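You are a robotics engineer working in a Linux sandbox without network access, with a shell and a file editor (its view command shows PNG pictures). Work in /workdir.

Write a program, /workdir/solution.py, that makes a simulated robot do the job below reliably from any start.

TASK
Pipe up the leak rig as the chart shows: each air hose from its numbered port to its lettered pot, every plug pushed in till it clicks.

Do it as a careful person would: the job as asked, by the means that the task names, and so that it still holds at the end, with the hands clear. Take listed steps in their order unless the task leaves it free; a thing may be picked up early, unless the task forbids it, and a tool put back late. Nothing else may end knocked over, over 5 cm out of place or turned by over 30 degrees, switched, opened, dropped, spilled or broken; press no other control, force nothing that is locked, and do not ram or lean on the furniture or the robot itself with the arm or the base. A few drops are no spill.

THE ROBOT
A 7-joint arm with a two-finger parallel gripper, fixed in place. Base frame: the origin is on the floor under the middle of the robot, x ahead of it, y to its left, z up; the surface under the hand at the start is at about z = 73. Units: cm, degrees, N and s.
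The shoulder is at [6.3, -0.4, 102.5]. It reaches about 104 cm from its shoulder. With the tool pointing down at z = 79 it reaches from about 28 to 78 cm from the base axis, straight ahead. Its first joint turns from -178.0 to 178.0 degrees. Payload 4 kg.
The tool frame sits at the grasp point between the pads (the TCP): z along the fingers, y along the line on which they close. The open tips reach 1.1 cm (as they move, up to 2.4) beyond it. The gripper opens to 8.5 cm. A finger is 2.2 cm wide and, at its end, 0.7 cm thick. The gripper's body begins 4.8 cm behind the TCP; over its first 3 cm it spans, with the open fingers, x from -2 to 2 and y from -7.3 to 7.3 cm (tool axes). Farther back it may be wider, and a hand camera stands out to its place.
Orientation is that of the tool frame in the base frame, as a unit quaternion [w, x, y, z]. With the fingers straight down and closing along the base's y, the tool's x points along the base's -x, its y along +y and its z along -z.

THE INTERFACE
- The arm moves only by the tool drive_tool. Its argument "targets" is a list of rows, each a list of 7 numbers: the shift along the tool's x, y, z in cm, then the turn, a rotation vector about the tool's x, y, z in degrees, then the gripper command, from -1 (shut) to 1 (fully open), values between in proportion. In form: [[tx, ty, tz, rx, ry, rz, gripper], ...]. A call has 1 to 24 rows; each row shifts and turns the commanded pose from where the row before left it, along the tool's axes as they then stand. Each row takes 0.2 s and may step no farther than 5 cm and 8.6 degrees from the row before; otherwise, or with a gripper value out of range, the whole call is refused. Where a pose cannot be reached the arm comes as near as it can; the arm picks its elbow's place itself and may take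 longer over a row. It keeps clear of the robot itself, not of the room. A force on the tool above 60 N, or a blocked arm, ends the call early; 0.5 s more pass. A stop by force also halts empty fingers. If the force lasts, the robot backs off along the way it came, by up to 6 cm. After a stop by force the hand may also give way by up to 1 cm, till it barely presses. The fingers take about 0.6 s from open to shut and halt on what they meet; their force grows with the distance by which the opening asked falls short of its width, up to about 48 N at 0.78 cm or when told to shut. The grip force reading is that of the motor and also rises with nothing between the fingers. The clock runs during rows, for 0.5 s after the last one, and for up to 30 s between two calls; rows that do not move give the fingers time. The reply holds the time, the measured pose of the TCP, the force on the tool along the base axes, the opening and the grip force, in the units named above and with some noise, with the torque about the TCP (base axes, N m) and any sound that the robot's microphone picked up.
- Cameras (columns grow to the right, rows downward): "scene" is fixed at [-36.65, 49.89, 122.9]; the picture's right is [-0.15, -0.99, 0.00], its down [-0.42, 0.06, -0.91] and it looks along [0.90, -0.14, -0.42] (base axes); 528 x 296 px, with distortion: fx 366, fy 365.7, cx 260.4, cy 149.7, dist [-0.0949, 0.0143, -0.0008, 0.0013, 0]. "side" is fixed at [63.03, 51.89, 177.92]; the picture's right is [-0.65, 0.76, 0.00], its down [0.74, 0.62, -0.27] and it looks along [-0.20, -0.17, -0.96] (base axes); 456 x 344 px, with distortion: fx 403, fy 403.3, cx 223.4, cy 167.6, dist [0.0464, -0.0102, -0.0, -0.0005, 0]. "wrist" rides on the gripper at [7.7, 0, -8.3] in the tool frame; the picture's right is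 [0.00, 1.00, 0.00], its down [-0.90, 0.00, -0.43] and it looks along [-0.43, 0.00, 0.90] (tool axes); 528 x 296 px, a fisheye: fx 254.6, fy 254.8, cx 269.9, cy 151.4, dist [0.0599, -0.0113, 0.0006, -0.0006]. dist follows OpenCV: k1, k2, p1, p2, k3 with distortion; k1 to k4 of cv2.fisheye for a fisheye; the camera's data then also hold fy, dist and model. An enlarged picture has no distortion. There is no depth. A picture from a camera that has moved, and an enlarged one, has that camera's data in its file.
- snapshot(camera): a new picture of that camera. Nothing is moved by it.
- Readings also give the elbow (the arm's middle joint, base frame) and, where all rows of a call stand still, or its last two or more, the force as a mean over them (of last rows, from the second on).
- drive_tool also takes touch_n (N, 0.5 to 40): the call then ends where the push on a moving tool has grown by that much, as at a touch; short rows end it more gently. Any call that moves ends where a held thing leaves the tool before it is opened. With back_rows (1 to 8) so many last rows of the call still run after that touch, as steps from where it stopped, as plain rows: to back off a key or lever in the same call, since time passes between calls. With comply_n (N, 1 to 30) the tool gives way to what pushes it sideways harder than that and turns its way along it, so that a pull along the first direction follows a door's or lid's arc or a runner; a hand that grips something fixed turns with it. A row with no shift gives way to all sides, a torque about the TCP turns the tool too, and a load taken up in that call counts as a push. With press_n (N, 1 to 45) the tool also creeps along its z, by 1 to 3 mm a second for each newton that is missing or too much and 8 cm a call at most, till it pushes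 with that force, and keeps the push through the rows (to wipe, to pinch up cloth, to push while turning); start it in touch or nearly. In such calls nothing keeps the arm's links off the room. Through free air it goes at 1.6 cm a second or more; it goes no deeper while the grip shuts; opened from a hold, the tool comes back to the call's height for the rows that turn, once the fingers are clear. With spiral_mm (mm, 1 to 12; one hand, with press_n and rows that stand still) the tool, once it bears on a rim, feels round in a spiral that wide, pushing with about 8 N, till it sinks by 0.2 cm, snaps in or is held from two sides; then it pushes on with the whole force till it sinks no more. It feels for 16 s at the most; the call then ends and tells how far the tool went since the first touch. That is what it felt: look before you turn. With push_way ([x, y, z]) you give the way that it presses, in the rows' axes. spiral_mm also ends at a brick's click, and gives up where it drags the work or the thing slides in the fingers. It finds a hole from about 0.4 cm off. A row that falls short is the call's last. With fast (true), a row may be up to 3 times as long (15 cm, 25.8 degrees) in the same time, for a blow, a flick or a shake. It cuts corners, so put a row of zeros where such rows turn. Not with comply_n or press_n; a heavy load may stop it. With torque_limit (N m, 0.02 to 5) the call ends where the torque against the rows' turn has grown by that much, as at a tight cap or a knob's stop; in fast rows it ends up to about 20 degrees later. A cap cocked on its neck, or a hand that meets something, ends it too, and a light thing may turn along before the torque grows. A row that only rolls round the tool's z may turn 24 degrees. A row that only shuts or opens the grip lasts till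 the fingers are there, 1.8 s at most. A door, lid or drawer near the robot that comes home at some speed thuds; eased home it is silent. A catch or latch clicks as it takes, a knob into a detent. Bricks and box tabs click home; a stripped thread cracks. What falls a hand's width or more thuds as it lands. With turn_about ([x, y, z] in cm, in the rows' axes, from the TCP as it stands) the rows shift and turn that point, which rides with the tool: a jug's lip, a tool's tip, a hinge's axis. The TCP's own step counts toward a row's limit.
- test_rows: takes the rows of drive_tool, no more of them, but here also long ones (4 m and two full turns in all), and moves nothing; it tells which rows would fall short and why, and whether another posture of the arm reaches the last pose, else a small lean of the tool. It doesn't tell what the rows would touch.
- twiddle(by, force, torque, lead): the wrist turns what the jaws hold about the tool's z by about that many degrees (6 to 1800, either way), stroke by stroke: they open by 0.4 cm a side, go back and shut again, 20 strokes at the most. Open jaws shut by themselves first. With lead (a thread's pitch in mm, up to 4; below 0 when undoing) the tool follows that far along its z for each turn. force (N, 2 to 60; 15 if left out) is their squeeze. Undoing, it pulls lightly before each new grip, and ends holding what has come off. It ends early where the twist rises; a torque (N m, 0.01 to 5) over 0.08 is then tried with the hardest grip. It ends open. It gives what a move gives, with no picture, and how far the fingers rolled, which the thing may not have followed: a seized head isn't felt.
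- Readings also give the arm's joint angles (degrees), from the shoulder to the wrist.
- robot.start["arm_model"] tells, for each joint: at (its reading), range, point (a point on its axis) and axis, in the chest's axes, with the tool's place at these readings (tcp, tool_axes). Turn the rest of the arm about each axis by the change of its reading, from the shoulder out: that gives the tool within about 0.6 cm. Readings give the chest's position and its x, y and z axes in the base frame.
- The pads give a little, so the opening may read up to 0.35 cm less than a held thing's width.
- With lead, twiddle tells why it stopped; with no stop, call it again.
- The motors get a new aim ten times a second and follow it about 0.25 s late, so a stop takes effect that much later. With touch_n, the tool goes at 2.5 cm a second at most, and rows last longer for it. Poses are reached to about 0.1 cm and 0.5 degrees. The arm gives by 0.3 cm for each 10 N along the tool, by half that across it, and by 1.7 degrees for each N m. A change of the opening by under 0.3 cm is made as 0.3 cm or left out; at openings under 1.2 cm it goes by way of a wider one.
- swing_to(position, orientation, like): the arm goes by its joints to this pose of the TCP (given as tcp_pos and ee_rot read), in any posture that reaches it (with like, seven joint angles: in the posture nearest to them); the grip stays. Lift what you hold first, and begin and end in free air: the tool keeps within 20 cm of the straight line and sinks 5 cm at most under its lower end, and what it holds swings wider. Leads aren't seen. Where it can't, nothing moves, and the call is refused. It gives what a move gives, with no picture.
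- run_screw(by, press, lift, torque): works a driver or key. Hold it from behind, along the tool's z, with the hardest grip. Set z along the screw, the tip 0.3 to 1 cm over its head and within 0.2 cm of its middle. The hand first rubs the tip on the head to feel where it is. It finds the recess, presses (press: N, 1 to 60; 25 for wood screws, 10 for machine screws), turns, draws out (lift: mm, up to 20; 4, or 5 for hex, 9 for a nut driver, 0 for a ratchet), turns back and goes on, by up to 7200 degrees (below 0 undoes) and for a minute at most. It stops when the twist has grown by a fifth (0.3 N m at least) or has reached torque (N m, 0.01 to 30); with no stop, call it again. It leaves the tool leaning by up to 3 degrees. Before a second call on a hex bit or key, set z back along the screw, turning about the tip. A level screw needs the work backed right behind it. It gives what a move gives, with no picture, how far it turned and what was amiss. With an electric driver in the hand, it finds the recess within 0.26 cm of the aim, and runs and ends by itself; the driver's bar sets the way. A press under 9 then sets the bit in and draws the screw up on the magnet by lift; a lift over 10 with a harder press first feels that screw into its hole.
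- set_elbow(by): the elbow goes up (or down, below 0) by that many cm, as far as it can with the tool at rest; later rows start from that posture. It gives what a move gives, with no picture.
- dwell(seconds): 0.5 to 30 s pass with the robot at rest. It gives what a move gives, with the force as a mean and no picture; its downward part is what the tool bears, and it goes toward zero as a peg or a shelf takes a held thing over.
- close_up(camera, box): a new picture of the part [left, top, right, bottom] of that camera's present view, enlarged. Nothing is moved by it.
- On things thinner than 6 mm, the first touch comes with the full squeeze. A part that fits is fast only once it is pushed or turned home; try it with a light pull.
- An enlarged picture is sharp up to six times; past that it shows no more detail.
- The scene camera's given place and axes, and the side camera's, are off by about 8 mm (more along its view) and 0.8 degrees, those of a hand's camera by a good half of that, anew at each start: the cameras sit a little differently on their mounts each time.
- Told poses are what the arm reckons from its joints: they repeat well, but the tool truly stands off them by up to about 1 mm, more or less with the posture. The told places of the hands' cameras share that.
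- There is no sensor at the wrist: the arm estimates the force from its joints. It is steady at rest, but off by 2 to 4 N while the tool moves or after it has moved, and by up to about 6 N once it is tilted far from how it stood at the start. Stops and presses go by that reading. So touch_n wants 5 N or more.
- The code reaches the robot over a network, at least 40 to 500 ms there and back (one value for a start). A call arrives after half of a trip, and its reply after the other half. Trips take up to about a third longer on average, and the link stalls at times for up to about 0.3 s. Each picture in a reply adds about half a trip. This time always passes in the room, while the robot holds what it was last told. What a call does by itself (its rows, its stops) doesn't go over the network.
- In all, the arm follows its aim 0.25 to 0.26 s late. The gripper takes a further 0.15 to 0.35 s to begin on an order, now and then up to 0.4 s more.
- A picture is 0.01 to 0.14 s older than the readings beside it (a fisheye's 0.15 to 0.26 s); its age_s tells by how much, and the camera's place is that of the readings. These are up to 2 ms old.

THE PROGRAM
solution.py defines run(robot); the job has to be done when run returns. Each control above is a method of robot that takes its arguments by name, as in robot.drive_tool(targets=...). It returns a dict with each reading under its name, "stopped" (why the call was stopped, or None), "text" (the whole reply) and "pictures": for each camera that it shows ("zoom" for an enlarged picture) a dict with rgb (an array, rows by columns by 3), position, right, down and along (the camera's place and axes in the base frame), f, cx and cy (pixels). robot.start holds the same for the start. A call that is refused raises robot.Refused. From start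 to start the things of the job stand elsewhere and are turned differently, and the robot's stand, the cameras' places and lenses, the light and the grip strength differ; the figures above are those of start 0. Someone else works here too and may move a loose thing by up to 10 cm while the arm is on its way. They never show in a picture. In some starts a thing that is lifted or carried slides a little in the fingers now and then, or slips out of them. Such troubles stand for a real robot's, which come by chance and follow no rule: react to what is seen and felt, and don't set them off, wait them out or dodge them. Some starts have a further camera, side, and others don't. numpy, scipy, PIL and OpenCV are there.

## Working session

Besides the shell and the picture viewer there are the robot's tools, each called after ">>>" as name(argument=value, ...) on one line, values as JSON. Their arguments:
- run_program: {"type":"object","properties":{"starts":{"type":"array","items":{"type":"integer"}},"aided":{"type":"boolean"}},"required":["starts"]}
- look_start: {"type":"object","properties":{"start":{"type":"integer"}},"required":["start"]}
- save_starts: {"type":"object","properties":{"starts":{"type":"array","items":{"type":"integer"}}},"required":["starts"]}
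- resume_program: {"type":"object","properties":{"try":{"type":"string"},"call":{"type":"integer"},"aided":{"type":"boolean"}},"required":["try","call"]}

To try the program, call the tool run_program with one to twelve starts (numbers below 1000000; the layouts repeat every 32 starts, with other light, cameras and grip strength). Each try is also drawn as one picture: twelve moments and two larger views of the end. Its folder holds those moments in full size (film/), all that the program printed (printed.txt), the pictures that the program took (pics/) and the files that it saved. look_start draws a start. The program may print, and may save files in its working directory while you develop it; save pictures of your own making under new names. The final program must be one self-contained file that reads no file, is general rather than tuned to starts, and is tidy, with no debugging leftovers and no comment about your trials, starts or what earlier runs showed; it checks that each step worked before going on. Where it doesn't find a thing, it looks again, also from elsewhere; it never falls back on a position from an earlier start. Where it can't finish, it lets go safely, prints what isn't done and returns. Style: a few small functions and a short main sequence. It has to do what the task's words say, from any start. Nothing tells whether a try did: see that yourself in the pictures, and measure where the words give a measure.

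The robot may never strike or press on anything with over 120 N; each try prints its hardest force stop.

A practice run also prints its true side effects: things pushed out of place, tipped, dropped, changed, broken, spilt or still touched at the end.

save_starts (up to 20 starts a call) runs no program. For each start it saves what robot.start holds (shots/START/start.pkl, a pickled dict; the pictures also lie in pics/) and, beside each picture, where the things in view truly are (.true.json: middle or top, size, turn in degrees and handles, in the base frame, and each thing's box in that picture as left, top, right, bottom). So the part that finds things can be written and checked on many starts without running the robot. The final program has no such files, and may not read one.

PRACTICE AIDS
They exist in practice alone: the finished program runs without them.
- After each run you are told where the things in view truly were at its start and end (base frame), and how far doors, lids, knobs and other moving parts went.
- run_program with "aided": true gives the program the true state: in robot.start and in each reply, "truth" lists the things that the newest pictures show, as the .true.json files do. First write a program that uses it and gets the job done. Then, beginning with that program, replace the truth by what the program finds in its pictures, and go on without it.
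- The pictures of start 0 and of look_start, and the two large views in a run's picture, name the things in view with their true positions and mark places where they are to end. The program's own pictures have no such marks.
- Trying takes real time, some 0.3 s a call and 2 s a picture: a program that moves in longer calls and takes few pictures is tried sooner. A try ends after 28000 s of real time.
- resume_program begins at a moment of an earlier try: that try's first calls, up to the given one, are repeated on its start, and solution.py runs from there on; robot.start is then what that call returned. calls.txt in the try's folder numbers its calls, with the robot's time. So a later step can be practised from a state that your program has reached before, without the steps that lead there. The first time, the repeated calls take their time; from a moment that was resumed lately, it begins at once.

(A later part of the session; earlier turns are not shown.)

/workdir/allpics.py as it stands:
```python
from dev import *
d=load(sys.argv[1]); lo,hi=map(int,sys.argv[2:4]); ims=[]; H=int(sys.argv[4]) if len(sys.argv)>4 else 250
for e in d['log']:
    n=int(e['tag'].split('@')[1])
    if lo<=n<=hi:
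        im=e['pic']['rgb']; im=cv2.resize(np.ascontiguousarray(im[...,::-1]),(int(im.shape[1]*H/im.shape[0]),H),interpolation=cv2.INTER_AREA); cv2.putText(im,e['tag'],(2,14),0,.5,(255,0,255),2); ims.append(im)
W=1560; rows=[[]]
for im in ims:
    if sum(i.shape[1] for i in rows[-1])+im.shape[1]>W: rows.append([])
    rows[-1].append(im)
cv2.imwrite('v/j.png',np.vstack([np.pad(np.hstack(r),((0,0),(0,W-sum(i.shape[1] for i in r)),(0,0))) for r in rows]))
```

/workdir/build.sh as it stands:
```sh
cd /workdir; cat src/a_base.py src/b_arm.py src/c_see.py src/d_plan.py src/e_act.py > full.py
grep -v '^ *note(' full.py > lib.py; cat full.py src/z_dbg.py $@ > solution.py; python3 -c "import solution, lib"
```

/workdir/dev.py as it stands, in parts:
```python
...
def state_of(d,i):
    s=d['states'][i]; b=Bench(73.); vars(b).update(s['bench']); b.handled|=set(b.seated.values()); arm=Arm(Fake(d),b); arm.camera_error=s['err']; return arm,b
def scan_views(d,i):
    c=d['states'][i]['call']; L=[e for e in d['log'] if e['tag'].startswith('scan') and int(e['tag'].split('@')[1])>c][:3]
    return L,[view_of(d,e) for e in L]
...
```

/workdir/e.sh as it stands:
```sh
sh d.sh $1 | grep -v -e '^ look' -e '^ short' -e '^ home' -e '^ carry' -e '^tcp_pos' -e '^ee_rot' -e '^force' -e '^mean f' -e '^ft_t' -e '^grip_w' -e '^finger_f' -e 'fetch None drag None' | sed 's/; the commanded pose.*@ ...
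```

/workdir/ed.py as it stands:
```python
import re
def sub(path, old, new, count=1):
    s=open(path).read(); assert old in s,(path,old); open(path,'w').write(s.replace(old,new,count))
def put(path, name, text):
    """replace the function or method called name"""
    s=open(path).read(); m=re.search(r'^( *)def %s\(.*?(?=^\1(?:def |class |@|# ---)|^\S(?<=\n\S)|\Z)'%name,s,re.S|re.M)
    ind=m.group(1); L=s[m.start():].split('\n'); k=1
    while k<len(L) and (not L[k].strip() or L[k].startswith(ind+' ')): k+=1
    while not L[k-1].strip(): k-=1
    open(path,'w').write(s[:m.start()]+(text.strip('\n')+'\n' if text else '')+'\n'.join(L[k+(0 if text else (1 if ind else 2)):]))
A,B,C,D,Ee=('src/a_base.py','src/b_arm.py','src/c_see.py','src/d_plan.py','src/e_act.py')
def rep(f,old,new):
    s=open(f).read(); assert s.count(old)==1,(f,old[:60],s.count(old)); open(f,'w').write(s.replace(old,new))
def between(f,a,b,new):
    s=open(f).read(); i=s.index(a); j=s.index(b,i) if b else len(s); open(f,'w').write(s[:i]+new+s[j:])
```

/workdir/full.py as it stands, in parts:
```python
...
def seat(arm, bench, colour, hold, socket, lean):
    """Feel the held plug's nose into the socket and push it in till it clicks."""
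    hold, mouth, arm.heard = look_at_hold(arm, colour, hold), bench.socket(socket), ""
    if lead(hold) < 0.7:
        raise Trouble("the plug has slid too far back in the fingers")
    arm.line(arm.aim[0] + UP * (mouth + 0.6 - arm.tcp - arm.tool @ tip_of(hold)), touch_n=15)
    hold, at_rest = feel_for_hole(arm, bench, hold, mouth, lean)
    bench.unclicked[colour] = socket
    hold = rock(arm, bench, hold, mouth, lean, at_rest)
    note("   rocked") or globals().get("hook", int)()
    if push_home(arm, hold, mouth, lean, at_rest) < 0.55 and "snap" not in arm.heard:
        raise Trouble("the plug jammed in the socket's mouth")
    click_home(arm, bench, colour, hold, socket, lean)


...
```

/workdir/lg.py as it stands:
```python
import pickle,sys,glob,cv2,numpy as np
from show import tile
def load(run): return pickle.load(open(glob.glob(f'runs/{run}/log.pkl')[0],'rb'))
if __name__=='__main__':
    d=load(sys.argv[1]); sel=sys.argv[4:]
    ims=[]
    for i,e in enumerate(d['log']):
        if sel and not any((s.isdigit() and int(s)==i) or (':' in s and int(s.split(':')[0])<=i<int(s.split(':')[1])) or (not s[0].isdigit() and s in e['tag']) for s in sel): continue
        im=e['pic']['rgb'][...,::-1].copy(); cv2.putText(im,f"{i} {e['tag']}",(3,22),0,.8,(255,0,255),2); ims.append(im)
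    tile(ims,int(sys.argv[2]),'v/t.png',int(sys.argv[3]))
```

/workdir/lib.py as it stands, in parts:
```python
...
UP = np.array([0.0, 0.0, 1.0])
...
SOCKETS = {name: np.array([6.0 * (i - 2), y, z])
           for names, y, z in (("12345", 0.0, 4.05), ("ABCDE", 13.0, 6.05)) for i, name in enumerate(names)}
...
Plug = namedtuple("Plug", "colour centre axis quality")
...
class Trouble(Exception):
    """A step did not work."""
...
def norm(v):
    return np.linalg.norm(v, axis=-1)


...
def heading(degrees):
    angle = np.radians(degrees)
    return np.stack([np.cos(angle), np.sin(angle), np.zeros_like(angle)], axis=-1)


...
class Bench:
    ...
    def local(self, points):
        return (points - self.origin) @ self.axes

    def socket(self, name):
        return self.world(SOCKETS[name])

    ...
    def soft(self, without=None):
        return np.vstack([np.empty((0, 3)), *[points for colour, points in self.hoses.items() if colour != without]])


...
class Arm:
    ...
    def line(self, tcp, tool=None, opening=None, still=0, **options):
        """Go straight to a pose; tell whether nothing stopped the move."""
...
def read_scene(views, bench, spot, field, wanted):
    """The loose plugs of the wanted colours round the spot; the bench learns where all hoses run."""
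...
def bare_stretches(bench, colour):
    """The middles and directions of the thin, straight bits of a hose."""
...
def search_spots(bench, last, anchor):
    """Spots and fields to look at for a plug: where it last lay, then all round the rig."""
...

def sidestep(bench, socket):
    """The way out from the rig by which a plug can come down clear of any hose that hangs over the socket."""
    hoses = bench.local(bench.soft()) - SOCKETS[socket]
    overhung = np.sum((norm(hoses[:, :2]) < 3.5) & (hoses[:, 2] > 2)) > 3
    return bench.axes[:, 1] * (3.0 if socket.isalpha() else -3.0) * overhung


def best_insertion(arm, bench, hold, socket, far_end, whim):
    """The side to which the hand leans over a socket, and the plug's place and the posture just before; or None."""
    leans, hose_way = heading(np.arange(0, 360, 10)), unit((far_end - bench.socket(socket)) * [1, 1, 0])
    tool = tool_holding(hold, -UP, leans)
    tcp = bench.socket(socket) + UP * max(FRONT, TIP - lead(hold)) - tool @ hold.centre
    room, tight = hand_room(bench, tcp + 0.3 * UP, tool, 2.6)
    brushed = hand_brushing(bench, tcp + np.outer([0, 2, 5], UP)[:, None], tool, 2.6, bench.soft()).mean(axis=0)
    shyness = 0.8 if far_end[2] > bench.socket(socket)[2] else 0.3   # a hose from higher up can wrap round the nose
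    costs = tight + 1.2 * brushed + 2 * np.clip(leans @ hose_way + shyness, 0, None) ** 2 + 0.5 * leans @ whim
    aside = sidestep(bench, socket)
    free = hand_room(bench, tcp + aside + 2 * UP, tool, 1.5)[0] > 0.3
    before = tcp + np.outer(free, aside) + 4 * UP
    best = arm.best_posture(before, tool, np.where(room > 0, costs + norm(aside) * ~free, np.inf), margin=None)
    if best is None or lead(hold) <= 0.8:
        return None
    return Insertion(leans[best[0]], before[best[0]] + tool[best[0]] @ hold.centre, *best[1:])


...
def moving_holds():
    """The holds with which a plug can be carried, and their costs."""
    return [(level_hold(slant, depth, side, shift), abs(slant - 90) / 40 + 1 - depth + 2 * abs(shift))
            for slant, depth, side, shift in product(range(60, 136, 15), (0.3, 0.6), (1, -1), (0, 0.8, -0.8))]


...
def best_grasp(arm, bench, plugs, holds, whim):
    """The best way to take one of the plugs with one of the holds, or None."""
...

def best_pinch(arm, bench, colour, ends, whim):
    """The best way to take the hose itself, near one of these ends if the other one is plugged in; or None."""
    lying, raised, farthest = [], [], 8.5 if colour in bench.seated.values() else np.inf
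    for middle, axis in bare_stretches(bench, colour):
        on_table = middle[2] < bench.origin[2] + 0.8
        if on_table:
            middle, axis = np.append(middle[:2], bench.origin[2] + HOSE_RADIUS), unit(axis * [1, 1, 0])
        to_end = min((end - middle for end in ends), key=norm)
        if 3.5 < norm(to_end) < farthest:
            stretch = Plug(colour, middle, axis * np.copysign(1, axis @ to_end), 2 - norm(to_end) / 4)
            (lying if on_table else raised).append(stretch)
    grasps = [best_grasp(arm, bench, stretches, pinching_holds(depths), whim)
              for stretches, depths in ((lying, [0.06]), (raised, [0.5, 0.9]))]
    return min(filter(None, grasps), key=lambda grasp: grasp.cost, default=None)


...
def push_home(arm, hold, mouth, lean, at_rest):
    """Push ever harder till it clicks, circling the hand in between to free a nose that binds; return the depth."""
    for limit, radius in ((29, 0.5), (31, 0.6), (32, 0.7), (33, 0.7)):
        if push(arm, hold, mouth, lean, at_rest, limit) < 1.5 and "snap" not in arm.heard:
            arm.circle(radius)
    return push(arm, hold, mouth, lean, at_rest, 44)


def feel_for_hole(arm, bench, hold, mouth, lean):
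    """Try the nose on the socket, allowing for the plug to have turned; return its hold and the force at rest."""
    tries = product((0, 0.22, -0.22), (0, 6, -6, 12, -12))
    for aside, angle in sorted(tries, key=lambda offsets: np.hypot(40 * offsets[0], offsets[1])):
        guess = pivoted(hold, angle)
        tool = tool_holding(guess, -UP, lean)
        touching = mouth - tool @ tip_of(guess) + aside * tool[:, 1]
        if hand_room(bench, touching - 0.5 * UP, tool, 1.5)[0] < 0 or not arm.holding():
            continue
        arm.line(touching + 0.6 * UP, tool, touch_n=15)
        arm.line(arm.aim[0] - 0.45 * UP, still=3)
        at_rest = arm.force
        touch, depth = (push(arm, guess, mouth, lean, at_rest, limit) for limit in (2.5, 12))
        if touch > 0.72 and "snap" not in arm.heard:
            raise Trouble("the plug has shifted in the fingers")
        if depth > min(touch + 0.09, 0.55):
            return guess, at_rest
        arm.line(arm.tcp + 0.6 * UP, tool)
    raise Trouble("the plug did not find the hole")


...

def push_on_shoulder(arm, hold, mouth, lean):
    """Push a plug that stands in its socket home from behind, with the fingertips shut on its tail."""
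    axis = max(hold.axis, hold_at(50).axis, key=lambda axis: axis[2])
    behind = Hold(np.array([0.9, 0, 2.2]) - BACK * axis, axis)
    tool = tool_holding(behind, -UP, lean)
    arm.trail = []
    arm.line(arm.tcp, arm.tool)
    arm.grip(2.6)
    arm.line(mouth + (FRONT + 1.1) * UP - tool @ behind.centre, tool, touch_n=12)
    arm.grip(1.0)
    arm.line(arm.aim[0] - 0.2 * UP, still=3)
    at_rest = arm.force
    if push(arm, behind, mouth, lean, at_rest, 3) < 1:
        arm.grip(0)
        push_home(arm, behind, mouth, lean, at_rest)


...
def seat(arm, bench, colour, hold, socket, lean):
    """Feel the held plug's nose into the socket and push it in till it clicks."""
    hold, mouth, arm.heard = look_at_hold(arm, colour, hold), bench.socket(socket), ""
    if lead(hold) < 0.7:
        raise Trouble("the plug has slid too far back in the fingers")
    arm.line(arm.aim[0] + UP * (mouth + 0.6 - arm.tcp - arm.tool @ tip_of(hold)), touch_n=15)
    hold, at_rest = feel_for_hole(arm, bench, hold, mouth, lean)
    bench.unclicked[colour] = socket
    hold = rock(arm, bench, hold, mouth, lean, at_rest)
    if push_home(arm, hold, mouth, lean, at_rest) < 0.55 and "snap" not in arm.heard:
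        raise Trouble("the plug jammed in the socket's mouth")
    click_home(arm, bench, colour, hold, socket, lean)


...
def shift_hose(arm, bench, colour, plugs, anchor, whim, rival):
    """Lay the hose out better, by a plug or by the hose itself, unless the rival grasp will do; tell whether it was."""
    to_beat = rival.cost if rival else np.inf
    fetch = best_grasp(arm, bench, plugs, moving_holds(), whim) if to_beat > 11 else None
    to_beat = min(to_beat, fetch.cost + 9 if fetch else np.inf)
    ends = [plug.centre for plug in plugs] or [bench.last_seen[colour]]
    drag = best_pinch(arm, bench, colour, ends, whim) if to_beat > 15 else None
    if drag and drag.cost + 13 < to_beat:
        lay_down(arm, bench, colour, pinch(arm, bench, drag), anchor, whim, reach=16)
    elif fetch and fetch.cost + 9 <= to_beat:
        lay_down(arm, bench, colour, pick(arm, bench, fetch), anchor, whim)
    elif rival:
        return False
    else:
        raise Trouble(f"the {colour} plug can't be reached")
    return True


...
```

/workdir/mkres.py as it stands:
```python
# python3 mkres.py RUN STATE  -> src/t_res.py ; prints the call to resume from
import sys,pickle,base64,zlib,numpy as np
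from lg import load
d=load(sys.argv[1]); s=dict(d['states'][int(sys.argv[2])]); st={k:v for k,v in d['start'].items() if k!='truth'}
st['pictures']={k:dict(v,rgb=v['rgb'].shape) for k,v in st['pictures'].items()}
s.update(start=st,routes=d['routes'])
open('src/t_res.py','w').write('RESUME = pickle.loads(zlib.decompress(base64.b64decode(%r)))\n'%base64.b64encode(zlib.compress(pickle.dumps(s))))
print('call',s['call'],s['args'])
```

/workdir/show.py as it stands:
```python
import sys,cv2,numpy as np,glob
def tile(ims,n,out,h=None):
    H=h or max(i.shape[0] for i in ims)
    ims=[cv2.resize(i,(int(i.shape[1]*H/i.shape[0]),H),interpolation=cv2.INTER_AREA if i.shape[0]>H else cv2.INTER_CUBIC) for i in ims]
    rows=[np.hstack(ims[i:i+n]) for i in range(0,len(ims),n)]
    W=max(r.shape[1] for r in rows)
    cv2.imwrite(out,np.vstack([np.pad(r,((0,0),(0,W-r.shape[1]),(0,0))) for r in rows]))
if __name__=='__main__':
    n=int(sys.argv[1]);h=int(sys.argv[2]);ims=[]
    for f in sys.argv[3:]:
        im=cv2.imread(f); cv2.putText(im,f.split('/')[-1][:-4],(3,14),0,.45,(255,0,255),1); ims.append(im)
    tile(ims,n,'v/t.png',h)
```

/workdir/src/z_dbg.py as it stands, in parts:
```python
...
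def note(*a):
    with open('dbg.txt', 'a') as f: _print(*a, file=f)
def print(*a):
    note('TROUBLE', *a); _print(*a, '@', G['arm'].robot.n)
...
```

View /workdir/v/j.png

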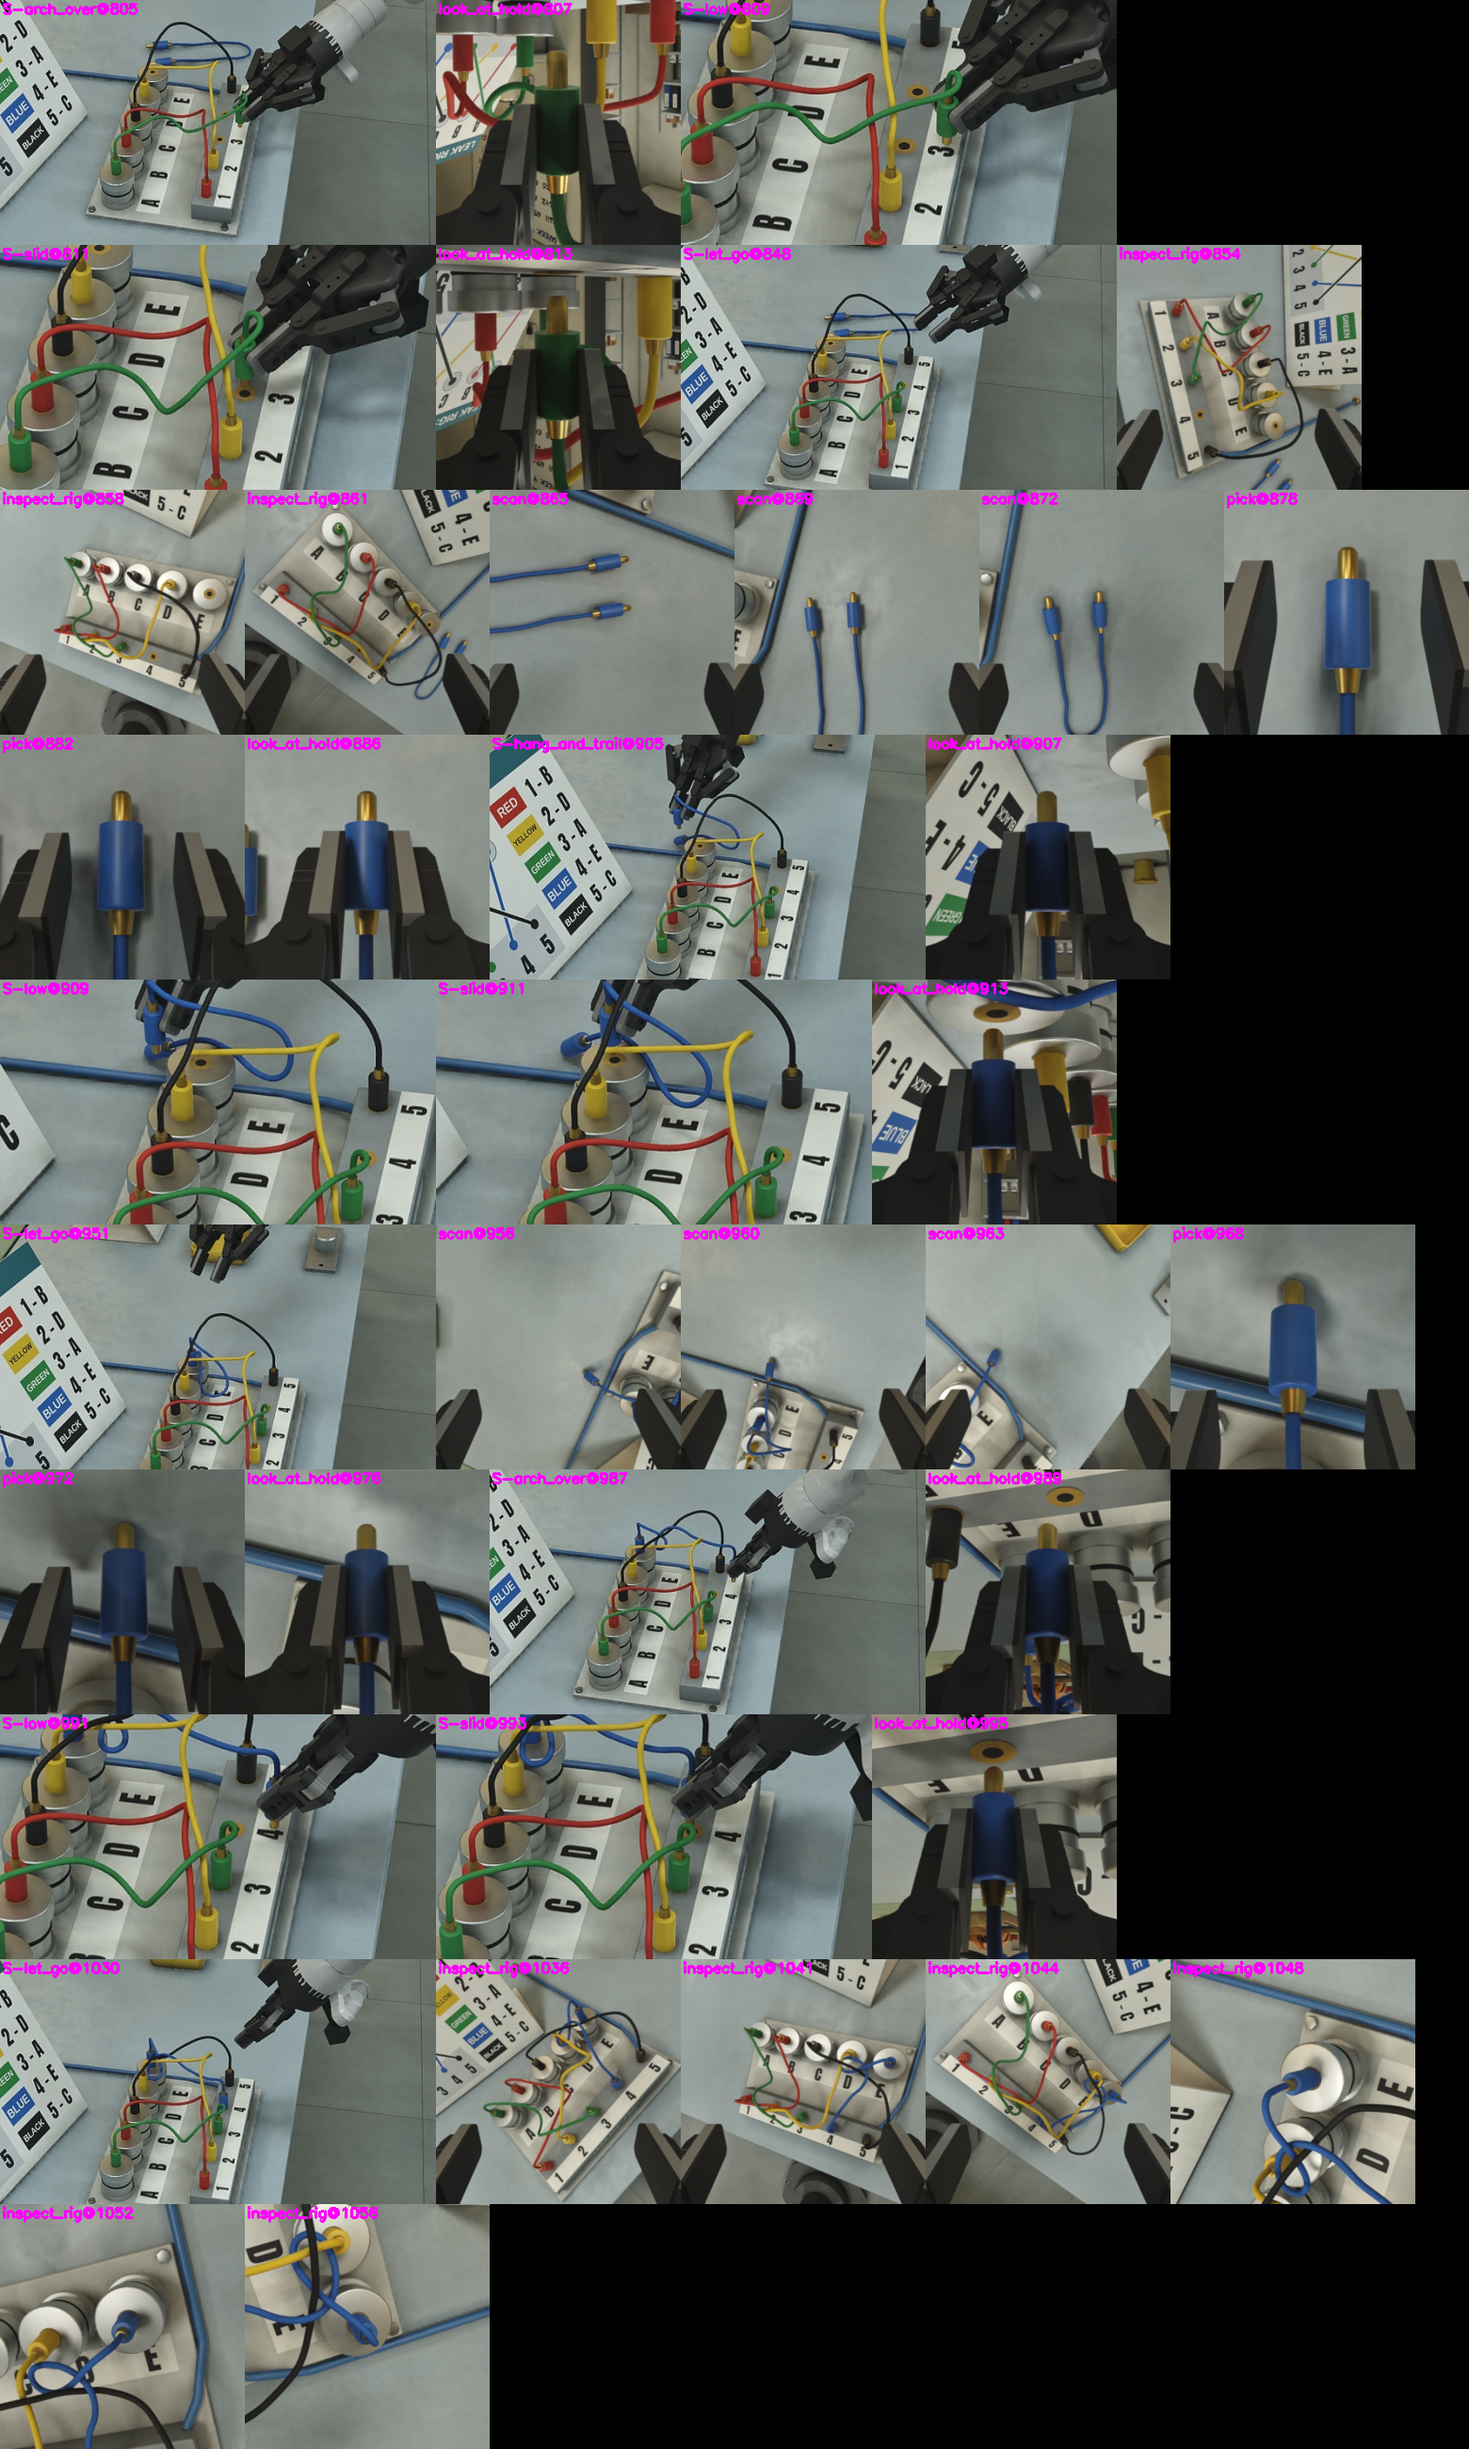

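```bash
cd /workdir && python3 - <<'EOF'
from ed import *
rep(Ee,'''    note("   rocked") or globals().get("hook", int)()\n''','')
rep(Ee,'''    if push_home(arm, hold, mouth, lean, at_rest) < 0.55 and "snap" not in arm.heard:
        raise Trouble("the plug jammed in the socket's mouth")
''','''    depth = push_home(arm, hold, mouth, lean, at_rest)
    if "snap" not in arm.heard and (depth < 0.55 or not nose_is_in(arm)):
        raise Trouble("the plug did not get past the socket's mouth")
''')
rep(Ee,'''def push_on_shoulder(''','''def nose_is_in(arm):
    """Whether the held plug keeps the hand from moving sideways, as it does with its nose in a hole."""
    middle, tool, reached = arm.tcp + 0.15 * UP, arm.tool, []
    for shift in (0, 0.4, -0.4, 0):
        arm.line(middle + shift * tool[:, 1], tool, still=3)
        reached.append(arm.tcp @ tool[:, 1])
    note("   play", np.ptp(reached).round(2))
    return np.ptp(reached) < 0.35


def push_on_shoulder(''')
rep(Ee,'product((0, 0.22, -0.22), (0, 6, -6, 12, -12))','product((0, -0.22, 0.22), (0, -6, 6, -12, 12))')
put(D,'sidestep','''
def sidestep(bench, socket, far_end):
    """The way out from the rig by which a hose's second plug comes down clear of hoses that hang over its socket."""
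    hoses = bench.local(bench.soft()) - SOCKETS[socket]
    overhung = np.sum((norm(hoses[:, :2]) < 3.5) & (hoses[:, 2] > 2)) > 3
    second = far_end[2] > bench.origin[2] + 2
    return bench.axes[:, 1] * (3.0 if socket.isalpha() else -3.0) * (overhung and second)
''')
rep(D,'aside = sidestep(bench, socket)','aside = sidestep(bench, socket, far_end)')
EOF
cat > src/t_side.py <<'EOF'

def plug_in(arm, bench, colour, socket, anchor, go):
    arm.opening, arm.gripped = 0, arm.width
    arm.aim = arm.tcp - 0.35 * UP, arm.tool
    for i in range(9): arm.line(arm.aim[0] - 0.3 * UP, still=2); note(arm.force)
    note(nose_is_in(arm), arm.force)
    raise KeyError('experiment')
EOF
python3 mkres.py 043_start3073 4 && sh build.sh src/t_res.py src/t_side.py; sh e.sh 043_start3097 | sed -n '/^black 5/,/^red 1/p' | cut -c1-170; python3 allpics.py 043_start3097 290 560 190
```

```text
call 334 ('black', '5', None, 0)
black 5 [([-26.31, 18.38, 0.65], [0.99, 0.1 , 0.01], 1.0), ([-25.85, 13.99, 0.62], [0.99, 0.1 , 0.01], 0.91)] None
 fetch (-90, 3.4, 0.0, [-0., -1.], 1.0, 1.4, [69., 64., 0., 52., 1., 64., 72.]) drag None
 lay at [36. 9. 0.75] [0.91 0.41 0. ] 1.1894072257137143 [12.54 61.97 0. 49.61 -0.02 68.44 147.45]
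== state 3 call 270 t=532 real=590
black 5 [([35.9 , 8.98, 0.74], [0.72, 0.69, -0.06], 0.9)] (42, 3.4, -0.01, [0.7, -0.7], 1.0, 2.2, [19., 54., -0., 108., -30., -28., 13.])
 lean [-0.96 0.27 0. ] far end [33.84 2.65 0.75] [56. 51. 0. 86. 41. 72. 40.] 1.1
 circle
 heard snap @ 332
== state 4 call 339 t=651 real=739
black C [([16.65, 3.97, 0.77], [0.12, 0.99, -0.1 ], 0.6)] None
 fetch None drag (70, 3.4, -0.01, [-0.4, -0.9], 1.0, 0.2, [27., 62., 0., 57., 1., 84., 4.])
TROUBLE black hose, socket C: the fingers closed to 0.0 cm instead of 0.44
== state 5 call 365 t=713 real=785
black C [([16.66, 4.08, 0.79], [0.12, 0.99, -0.1 ], 0.71)] None
TROUBLE black hose, socket C: the black plug can't be reached
== state 6 call 384 t=756 real=817
black C [([16.65, 4.1 , 0.77], [0.13, 0.98, -0.12], 0.71)] None
 fetch None drag (70, 3.4, -0.11, [-0.3, -1. ], 1.0, 3.7, [24., 57., 0., 66., -5., 75., 7.])
TROUBLE black hose, socket C: the fingers closed to 0.0 cm instead of 0.44
== state 7 call 404 t=801 real=855
black C [([16.65, 4.11, 0.84], [0.13, 0.98, -0.12], 0.71)] None
TROUBLE black hose, socket C: the black plug can't be reached
== state 8 call 422 t=842 real=886
black C [([16.64, 4.13, 0.77], [0.12, 0.99, -0.12], 0.72)] None
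TROUBLE black hose, socket C: the black plug can't be reached
== state 9 call 440 t=886 real=922
black C [([16.66, 4.11, 0.79], [0.13, 0.98, -0.13], 0.76)] None
 fetch None drag (110, 2.6, -0.6, [-0.3, -0.9], 0.8, 3.9, [15., 77., 0., 40., -15., 107., 37.])
 lay at [26.84 5.97 0.75] [0.93 0.37 0. ] 0.0 [12.27 65.85 0.01 44.27 -11.28 86.59 -32.45]
== state 10 call 474 t=949 real=998
black C [([17.21, 3.86, 1. ], [0.13, 0.91, -0.4 ], 0.7)] (58, 2.0, -0.56, [0.5, -0.8], 0.7, 25.1, [6., 54., 0., 90., -45., 52., 47.])
 fetch (-60, 2.6, 0.56, [-0.5, -0.9], 0.7, 17.8, [7., 56., 0., 86., -42., 55., -137.]) drag (70, 3.4, 0.26, [-0.5, -0.9], 1.0, 5.5, [38., 64., 0., 56., 18., 88., 2.])
TROUBLE black hose, socket C: the fingers closed to 0.0 cm instead of 0.44
== state 11 call 498 t=1007 real=1039
black C [([17.19, 3.92, 0.97], [0.14, 0.92, -0.38], 0.66)] (58, 2.0, -0.57, [0.5, -0.8], 0.7, 20.8, [6., 54., 0., 91., -47., 51., 49.])
 fetch (60, 2.0, -0.74, [0.5, -0.9], 0.6, 13.9, [-0., 61., 0., 85., -52., 64., 49.]) drag None
 lean [-0.91 -0.41 0. ] far end [12. 0. 4.05] [73. 56. 0. 85. 67. 68. 43.] 1.7
 heard snap @ 555
== state 12 call 578 t=1156 real=1187
red 1 [([-24.32, -3.34, 0.68], [1. , 0.09, -0.01], 1.0), ([-23.94, -7.72, 0.66], [1. , 0.09, -0.01], 1.0)] (35, 3.4, -0.0, [0.8, -0.6], 1.0, 3.2, [100., 72., 0., 62., 32.
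```

>>> resume_program(try="043_start3073", call=404, aided=true)

```text
start 3073: the program ran to its end; ended at 683 s after 13 calls; force stops 0; side effects: lr black hose a is still touched; lr yellow hose is still touched; picture: runs/047_start3073/film.png
truly, at the start (base frame, cm): air hose middle [16.0, 46.5, 73.3]; hose plug middle [21.7, 38.6, 73.7], turned 63.0 degrees; hose plug middle [24.6, 42.0, 73.7], turned 75.0 degrees; air hose middle [54.9, 0.8, 73.3]; hose plug middle [48.0, 7.6, 73.7], turned -159.0 degrees; hose plug middle [51.7, 10.0, 73.7], turned 66.0 degrees; air hose middle [19.8, 54.2, 73.3]; hose plug middle [25.8, 46.6, 73.7], turned 87.0 degrees; hose plug middle [28.5, 50.1, 73.7], turned 140.0 degrees; air hose middle [74.2, 15.3, 73.3]; hose plug middle [64.6, 16.8, 73.7], turned -164.0 degrees; hose plug middle [66.2, 20.8, 73.7], turned 80.0 degrees; air hose middle [27.2, 59.9, 73.3]; hose plug middle [32.3, 51.7, 73.7], turned 80.0 degrees; hose plug middle [35.4, 54.8, 73.7], turned 133.0 degrees; hose chart middle [53.0, 55.9, 86.3], turned -49.0 degrees
truly, at the end (base frame, cm): air hose middle [16.0, 46.5, 73.3]; hose plug middle [21.7, 38.6, 73.7], turned 63.0 degrees; hose plug middle [24.6, 42.0, 73.7], turned 75.0 degrees; air hose middle [43.4, 30.1, 81.6]; hose plug middle [52.3, 31.1, 80.1], turned 13.0 degrees; hose plug middle [34.7, 30.4, 78.1], turned -105.0 degrees; air hose middle [19.7, 54.2, 73.3]; hose plug middle [25.8, 46.6, 73.7], turned 131.0 degrees; hose plug middle [28.5, 50.0, 73.7], turned 72.0 degrees; air hose middle [74.2, 15.3, 73.3]; hose plug middle [64.6, 16.8, 73.7], turned -164.0 degrees; hose plug middle [66.2, 20.8, 73.7], turned 80.0 degrees; air hose middle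 [45.5, 10.1, 75.5]; hose plug middle [47.5, 17.5, 78.2], turned 126.0 degrees; hose plug middle [54.6, 12.4, 73.8], turned 96.0 degrees; hose chart middle [53.0, 55.9, 86.3], turned -49.0 degrees
seated D2 goes 0 real 33
```

View /workdir/v/j.png

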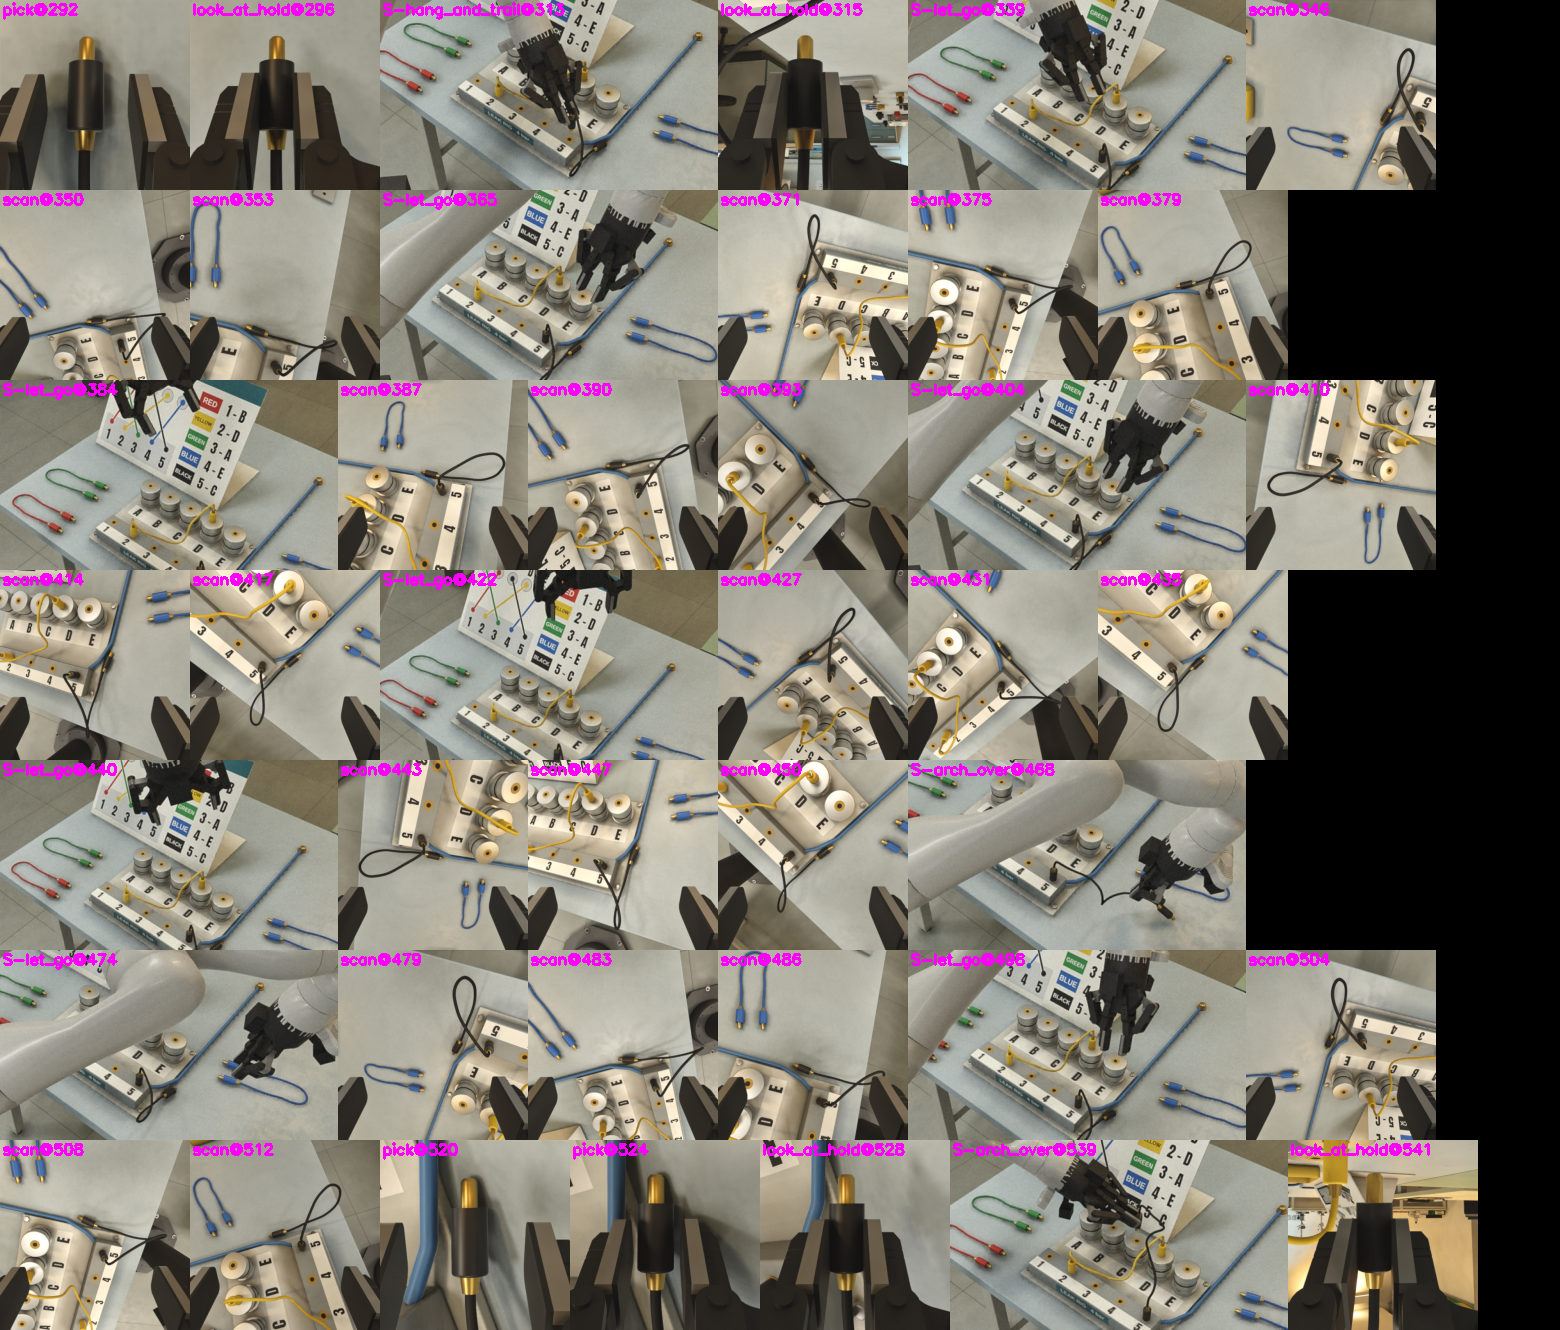

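```bash
cd /workdir && tail -3 runs/047_start3073/dbg.txt && python3 - <<'EOF'
from ed import *
rep(D,'''def best_pinch(arm, bench, colour, ends, whim):
    """The best way to take the hose itself, near one of these ends if the other one is plugged in; or None."""
    lying, raised, farthest = [], [], 8.5 if colour in bench.seated.values() else np.inf
''','''def best_pinch(arm, bench, colour, plugs, whim):
    """The best way to take the hose itself behind a loose plug, close to it if the other is plugged in; or None."""
    ends = plugs or [Plug(colour, bench.last_seen[colour], np.zeros(3), 0)]
    lying, raised, farthest = [], [], 8.5 if colour in bench.seated.values() else np.inf
''')
rep(D,'''        to_end = min((end - middle for end in ends), key=norm)
        if 3.5 < norm(to_end) < farthest:
''','''        to_end, pointing = min(((end.centre - middle, end.axis) for end in ends), key=lambda pair: norm(pair[0]))
        if 3.5 < norm(to_end) < farthest and to_end @ pointing >= 0:
''')
rep(Ee,'''    ends = [plug.centre for plug in plugs] or [bench.last_seen[colour]]
    drag = best_pinch(arm, bench, colour, ends, whim) if to_beat > 15 else None
''','''    drag = best_pinch(arm, bench, colour, plugs, whim) if to_beat > 15 else None
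''')
EOF
sh build.sh && cat > chk_pinch.py <<'EOF'
from dev import *
for run,states in (('043_start3097',range(4,12)),('043_start3073',(11,))):
    d=load(run)
    for i in states:
        arm,b=state_of(d,i); colour,socket,anchor,go=d['states'][i]['args']; L,V=scan_views(d,i)
        spot,field=search_spots(b,b.last_seen[colour],anchor)[0]
        plugs=read_scene(V,b,spot,field,[colour]); whim=heading(137.0*go)*np.clip(go-1,0,3)
        g=best_pinch(arm,b,colour,plugs,whim); f=best_grasp(arm,b,plugs,moving_holds(),whim)
        print(run,i,[b.local(p.centre) for p in plugs],'pinch',g and (b.local(g.plug.centre),round(g.cost,1)),'fetch',f and round(f.cost,1), b.local(bare_stretches(b,colour)[:,0]).round(0).tolist())
EOF
python3 chk_pinch.py
```

```text
[-4.31 -9.4  40.29]
   play 0.58
False [-3.9   0.78  4.52]
043_start3097 4 [array([16.65,  3.97,  0.77])] pinch (array([16.82,  2.31,  3.99]), np.float64(0.6)) fetch None [[16.0, -6.0, 2.0], [14.0, -2.0, 9.0], [17.0, -2.0, 14.0], [17.0, -1.0, 10.0], [17.0, -1.0, 12.0], [17.0, 2.0, 4.0]]
043_start3097 5 [array([16.66,  4.08,  0.79])] pinch None fetch None [[24.0, 18.0, 0.0], [17.0, -9.0, 6.0], [17.0, -9.0, 6.0], [16.0, -8.0, 3.0], [16.0, -6.0, 3.0], [16.0, -4.0, 9.0], [17.0, -4.0, 6.0]]
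043_start3097 6 [array([16.65,  4.1 ,  0.77])] pinch (array([15.72,  2.27,  3.8 ]), np.float64(4.2)) fetch None [[18.0, -9.0, 7.0], [18.0, -9.0, 8.0], [17.0, -7.0, 12.0], [18.0, -10.0, 6.0], [17.0, -9.0, 5.0], [17.0, -7.0, 3.0], [16.0, -6.0, 3.0], [16.0, -5.0, 2.0], [18.0, -7.0, 9.0], [17.0, -6.0, 9.0], [16.0, -4.0, 9.0], [13.0, -2.0, 9.0], [16.0, -3.0, 2.0], [15.0, -1.0, 5.0], [16.0, 2.0, 4.0], [23.0, 18.0, 1.0]]
043_start3097 7 [array([16.65,  4.11,  0.84])] pinch None fetch None [[16.0, -8.0, 4.0], [16.0, -7.0, 3.0], [16.0, -7.0, 5.0], [17.0, -7.0, 11.0], [15.0, -5.0, 6.0], [16.0, -5.0, 2.0], [17.0, -5.0, 9.0], [16.0, -4.0, 9.0], [24.0, 18.0, 1.0]]
043_start3097 8 [array([16.64,  4.13,  0.77])] pinch None fetch None [[24.0, 18.0, 1.0], [17.0, -9.0, 5.0], [16.0, -8.0, 3.0], [16.0, -6.0, 3.0], [18.0, -7.0, 9.0], [16.0, -4.0, 9.0], [15.0, -3.0, 9.0], [17.0, -4.0, 5.0], [17.0, -4.0, 7.0]]
043_start3097 9 [array([16.66,  4.11,  0.79])] pinch (array([16.29, -2.36,  1.7 ]), np.float64(4.6)) fetch None [[18.0, -10.0, 6.0], [17.0, -9.0, 4.0], [18.0, -9.0, 7.0], [18.0, -8.0, 8.0], [17.0, -7.0, 3.0], [18.0, -7.0, 9.0], [16.0, -6.0, 3.0], [13.0, -2.0, 8.0], [18.0, -6.0, 9.0], [17.0, -5.0, 9.0], [16.0, -4.0, 2.0], [16.0, -3.0, 9.0], [13.0, -1.0, 9.0], [16.0, -2.0, 2.0]]
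043_start3097 10 [array([17.21,  3.86,  1.  ])] pinch (array([16.65,  2.22,  4.72]), np.float64(5.9)) fetch 18.0 [[17.0, -7.0, 5.0], [17.0, -7.0, 7.0], [17.0, -6.0, 8.0], [17.0, -5.0, 4.0], [13.0, -1.0, 10.0], [17.0, -1.0, 2.0], [16.0, 0.0, 10.0], [17.0, 2.0, 5.0], [23.0, 18.0, 1.0]]
043_start3097 11 [array([17.19,  3.92,  0.97])] pinch None fetch 13.7 [[17.0, -8.0, 6.0], [17.0, -7.0, 5.0], [17.0, -5.0, 4.0], [15.0, -2.0, 10.0], [19.0, -6.0, 10.0], [17.0, -4.0, 7.0], [23.0, 18.0, 1.0]]
043_start3073 11 [array([23.3 , -1.02,  0.98])] pinch (array([23.37, -3.44,  6.13]), np.float64(1.2)) fetch 9.2 [[14.0, -1.0, 10.0], [15.0, -2.0, 10.0], [16.0, -2.0, 6.0], [17.0, -3.0, 7.0], [18.0, -3.0, 6.0], [17.0, -2.0, 10.0], [19.0, -3.0, 5.0], [20.0, -3.0, 5.0], [24.0, -5.0, 4.0], [23.0, -3.0, 6.0], [23.0, 14.0, 1.0]]
```

```bash
cd /workdir && python3 - <<'EOF'
from ed import *
rep(D,'if 3.5 < norm(to_end) < farthest and to_end @ pointing >= 0:','if 3.5 < (to_end @ pointing if plugs else norm(to_end)) and norm(to_end) < farthest:')
EOF
sh build.sh && python3 chk_pinch.py | cut -c1-140; sed -n '/^def best_pinch/,/^def crowding/p' src/d_plan.py; sed -n '/^def seat/,/^def press_again/p' src/e_act.py; diff old/lib_043.py lib.py | grep -c '^[<>]'; awk 'length>120' lib.py
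```

```text
043_start3097 4 [array([16.65,  3.97,  0.77])] pinch None fetch None [[16.0, -6.0, 2.0], [14.0, -2.0, 9.0], [17.0, -2.0, 14.0], [17.0, -1.0,
043_start3097 5 [array([16.66,  4.08,  0.79])] pinch None fetch None [[24.0, 18.0, 0.0], [17.0, -9.0, 6.0], [17.0, -9.0, 6.0], [16.0, -8.0, 
043_start3097 6 [array([16.65,  4.1 ,  0.77])] pinch (array([16.25, -3.41,  1.94]), np.float64(6.8)) fetch None [[18.0, -9.0, 7.0], [18.0, -
043_start3097 7 [array([16.65,  4.11,  0.84])] pinch None fetch None [[16.0, -8.0, 4.0], [16.0, -7.0, 3.0], [16.0, -7.0, 5.0], [17.0, -7.0, 
043_start3097 8 [array([16.64,  4.13,  0.77])] pinch None fetch None [[24.0, 18.0, 1.0], [17.0, -9.0, 5.0], [16.0, -8.0, 3.0], [16.0, -6.0, 
043_start3097 9 [array([16.66,  4.11,  0.79])] pinch (array([16.29, -2.36,  1.7 ]), np.float64(4.6)) fetch None [[18.0, -10.0, 6.0], [17.0, 
043_start3097 10 [array([17.21,  3.86,  1.  ])] pinch (array([16.83, -0.83,  2.47]), np.float64(10.5)) fetch 18.0 [[17.0, -7.0, 5.0], [17.0,
043_start3097 11 [array([17.19,  3.92,  0.97])] pinch None fetch 13.7 [[17.0, -8.0, 6.0], [17.0, -7.0, 5.0], [17.0, -5.0, 4.0], [15.0, -2.0,
043_start3073 11 [array([23.3 , -1.02,  0.98])] pinch (array([23.37, -3.44,  6.13]), np.float64(1.2)) fetch 9.2 [[14.0, -1.0, 10.0], [15.0, 
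def best_pinch(arm, bench, colour, plugs, whim):
    """The best way to take the hose itself behind a loose plug, close to it if the other is plugged in; or None."""
    ends = plugs or [Plug(colour, bench.last_seen[colour], np.zeros(3), 0)]
    lying, raised, farthest = [], [], 8.5 if colour in bench.seated.values() else np.inf
    for middle, axis in bare_stretches(bench, colour):
        on_table = middle[2] < bench.origin[2] + 0.8
        if on_table:
            middle, axis = np.append(middle[:2], bench.origin[2] + HOSE_RADIUS), unit(axis * [1, 1, 0])
        to_end, pointing = min(((end.centre - middle, end.axis) for end in ends), key=lambda pair: norm(pair[0]))
        if 3.5 < (to_end @ pointing if plugs else norm(to_end)) and norm(to_end) < farthest:
            stretch = Plug(colour, middle, axis * np.copysign(1, axis @ to_end), 2 - norm(to_end) / 4)
            (lying if on_table else raised).append(stretch)
    grasps = [best_grasp(arm, bench, stretches, pinching_holds(depths), whim)
              for stretches, depths in ((lying, [0.06]), (raised, [0.5, 0.9]))]
    return min(filter(None, grasps), key=lambda grasp: grasp.cost, default=None)


def crowding(bench, points, colour):
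def seat(arm, bench, colour, hold, socket, lean):
    """Feel the held plug's nose into the socket and push it in till it clicks."""
    hold, mouth, arm.heard = look_at_hold(arm, colour, hold), bench.socket(socket), ""
    if lead(hold) < 0.7:
        raise Trouble("the plug has slid too far back in the fingers")
    arm.line(arm.aim[0] + UP * (mouth + 0.6 - arm.tcp - arm.tool @ tip_of(hold)), touch_n=15)
    hold, at_rest = feel_for_hole(arm, bench, hold, mouth, lean)
    bench.unclicked[colour] = socket
    hold = rock(arm, bench, hold, mouth, lean, at_rest)
    depth = push_home(arm, hold, mouth, lean, at_rest)
    if "snap" not in arm.heard and (depth < 0.55 or not nose_is_in(arm)):
        raise Trouble("the plug did not get past the socket's mouth")
    click_home(arm, bench, colour, hold, socket, lean)


def press_again(arm, bench, grasp, socket):
55
```

```bash
cd /workdir && python3 - <<'EOF'
from ed import *
rep(D,'''        to_end, pointing = min(((end.centre - middle, end.axis) for end in ends), key=lambda pair: norm(pair[0]))
        if 3.5 < (to_end @ pointing if plugs else norm(to_end)) and norm(to_end) < farthest:
''','''        end = min(ends, key=lambda end: norm(end.centre - middle))
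        to_end = end.centre - middle
        behind = to_end @ end.axis if plugs else norm(to_end)
        if behind > 3.5 and norm(to_end) < farthest:
''')
EOF
sh build.sh && python3 chk_pinch.py | cut -c1-120 | tail -4 && tail -3 solution.py | cut -c1-120 && rm -rf old/src_048 && cp -r src old/src_048
```

```text
043_start3097 9 [array([16.66,  4.11,  0.79])] pinch (array([16.29, -2.36,  1.7 ]), np.float64(4.6)) fetch None [[18.0, 
043_start3097 10 [array([17.21,  3.86,  1.  ])] pinch (array([16.83, -0.83,  2.47]), np.float64(10.5)) fetch 18.0 [[17.0
043_start3097 11 [array([17.19,  3.92,  0.97])] pinch None fetch 13.7 [[17.0, -8.0, 6.0], [17.0, -7.0, 5.0], [17.0, -5.0
043_start3073 11 [array([23.3 , -1.02,  0.98])] pinch (array([23.37, -3.44,  6.13]), np.float64(1.2)) fetch 9.2 [[14.0, 
    except Exception: traceback.print_exc(file=sys.stdout)
    finally:
        save(); _print('seated', ''.join(G['arm'].bench.seated), 'goes', len(STATES), 'real', round(time.time() - T0))
```

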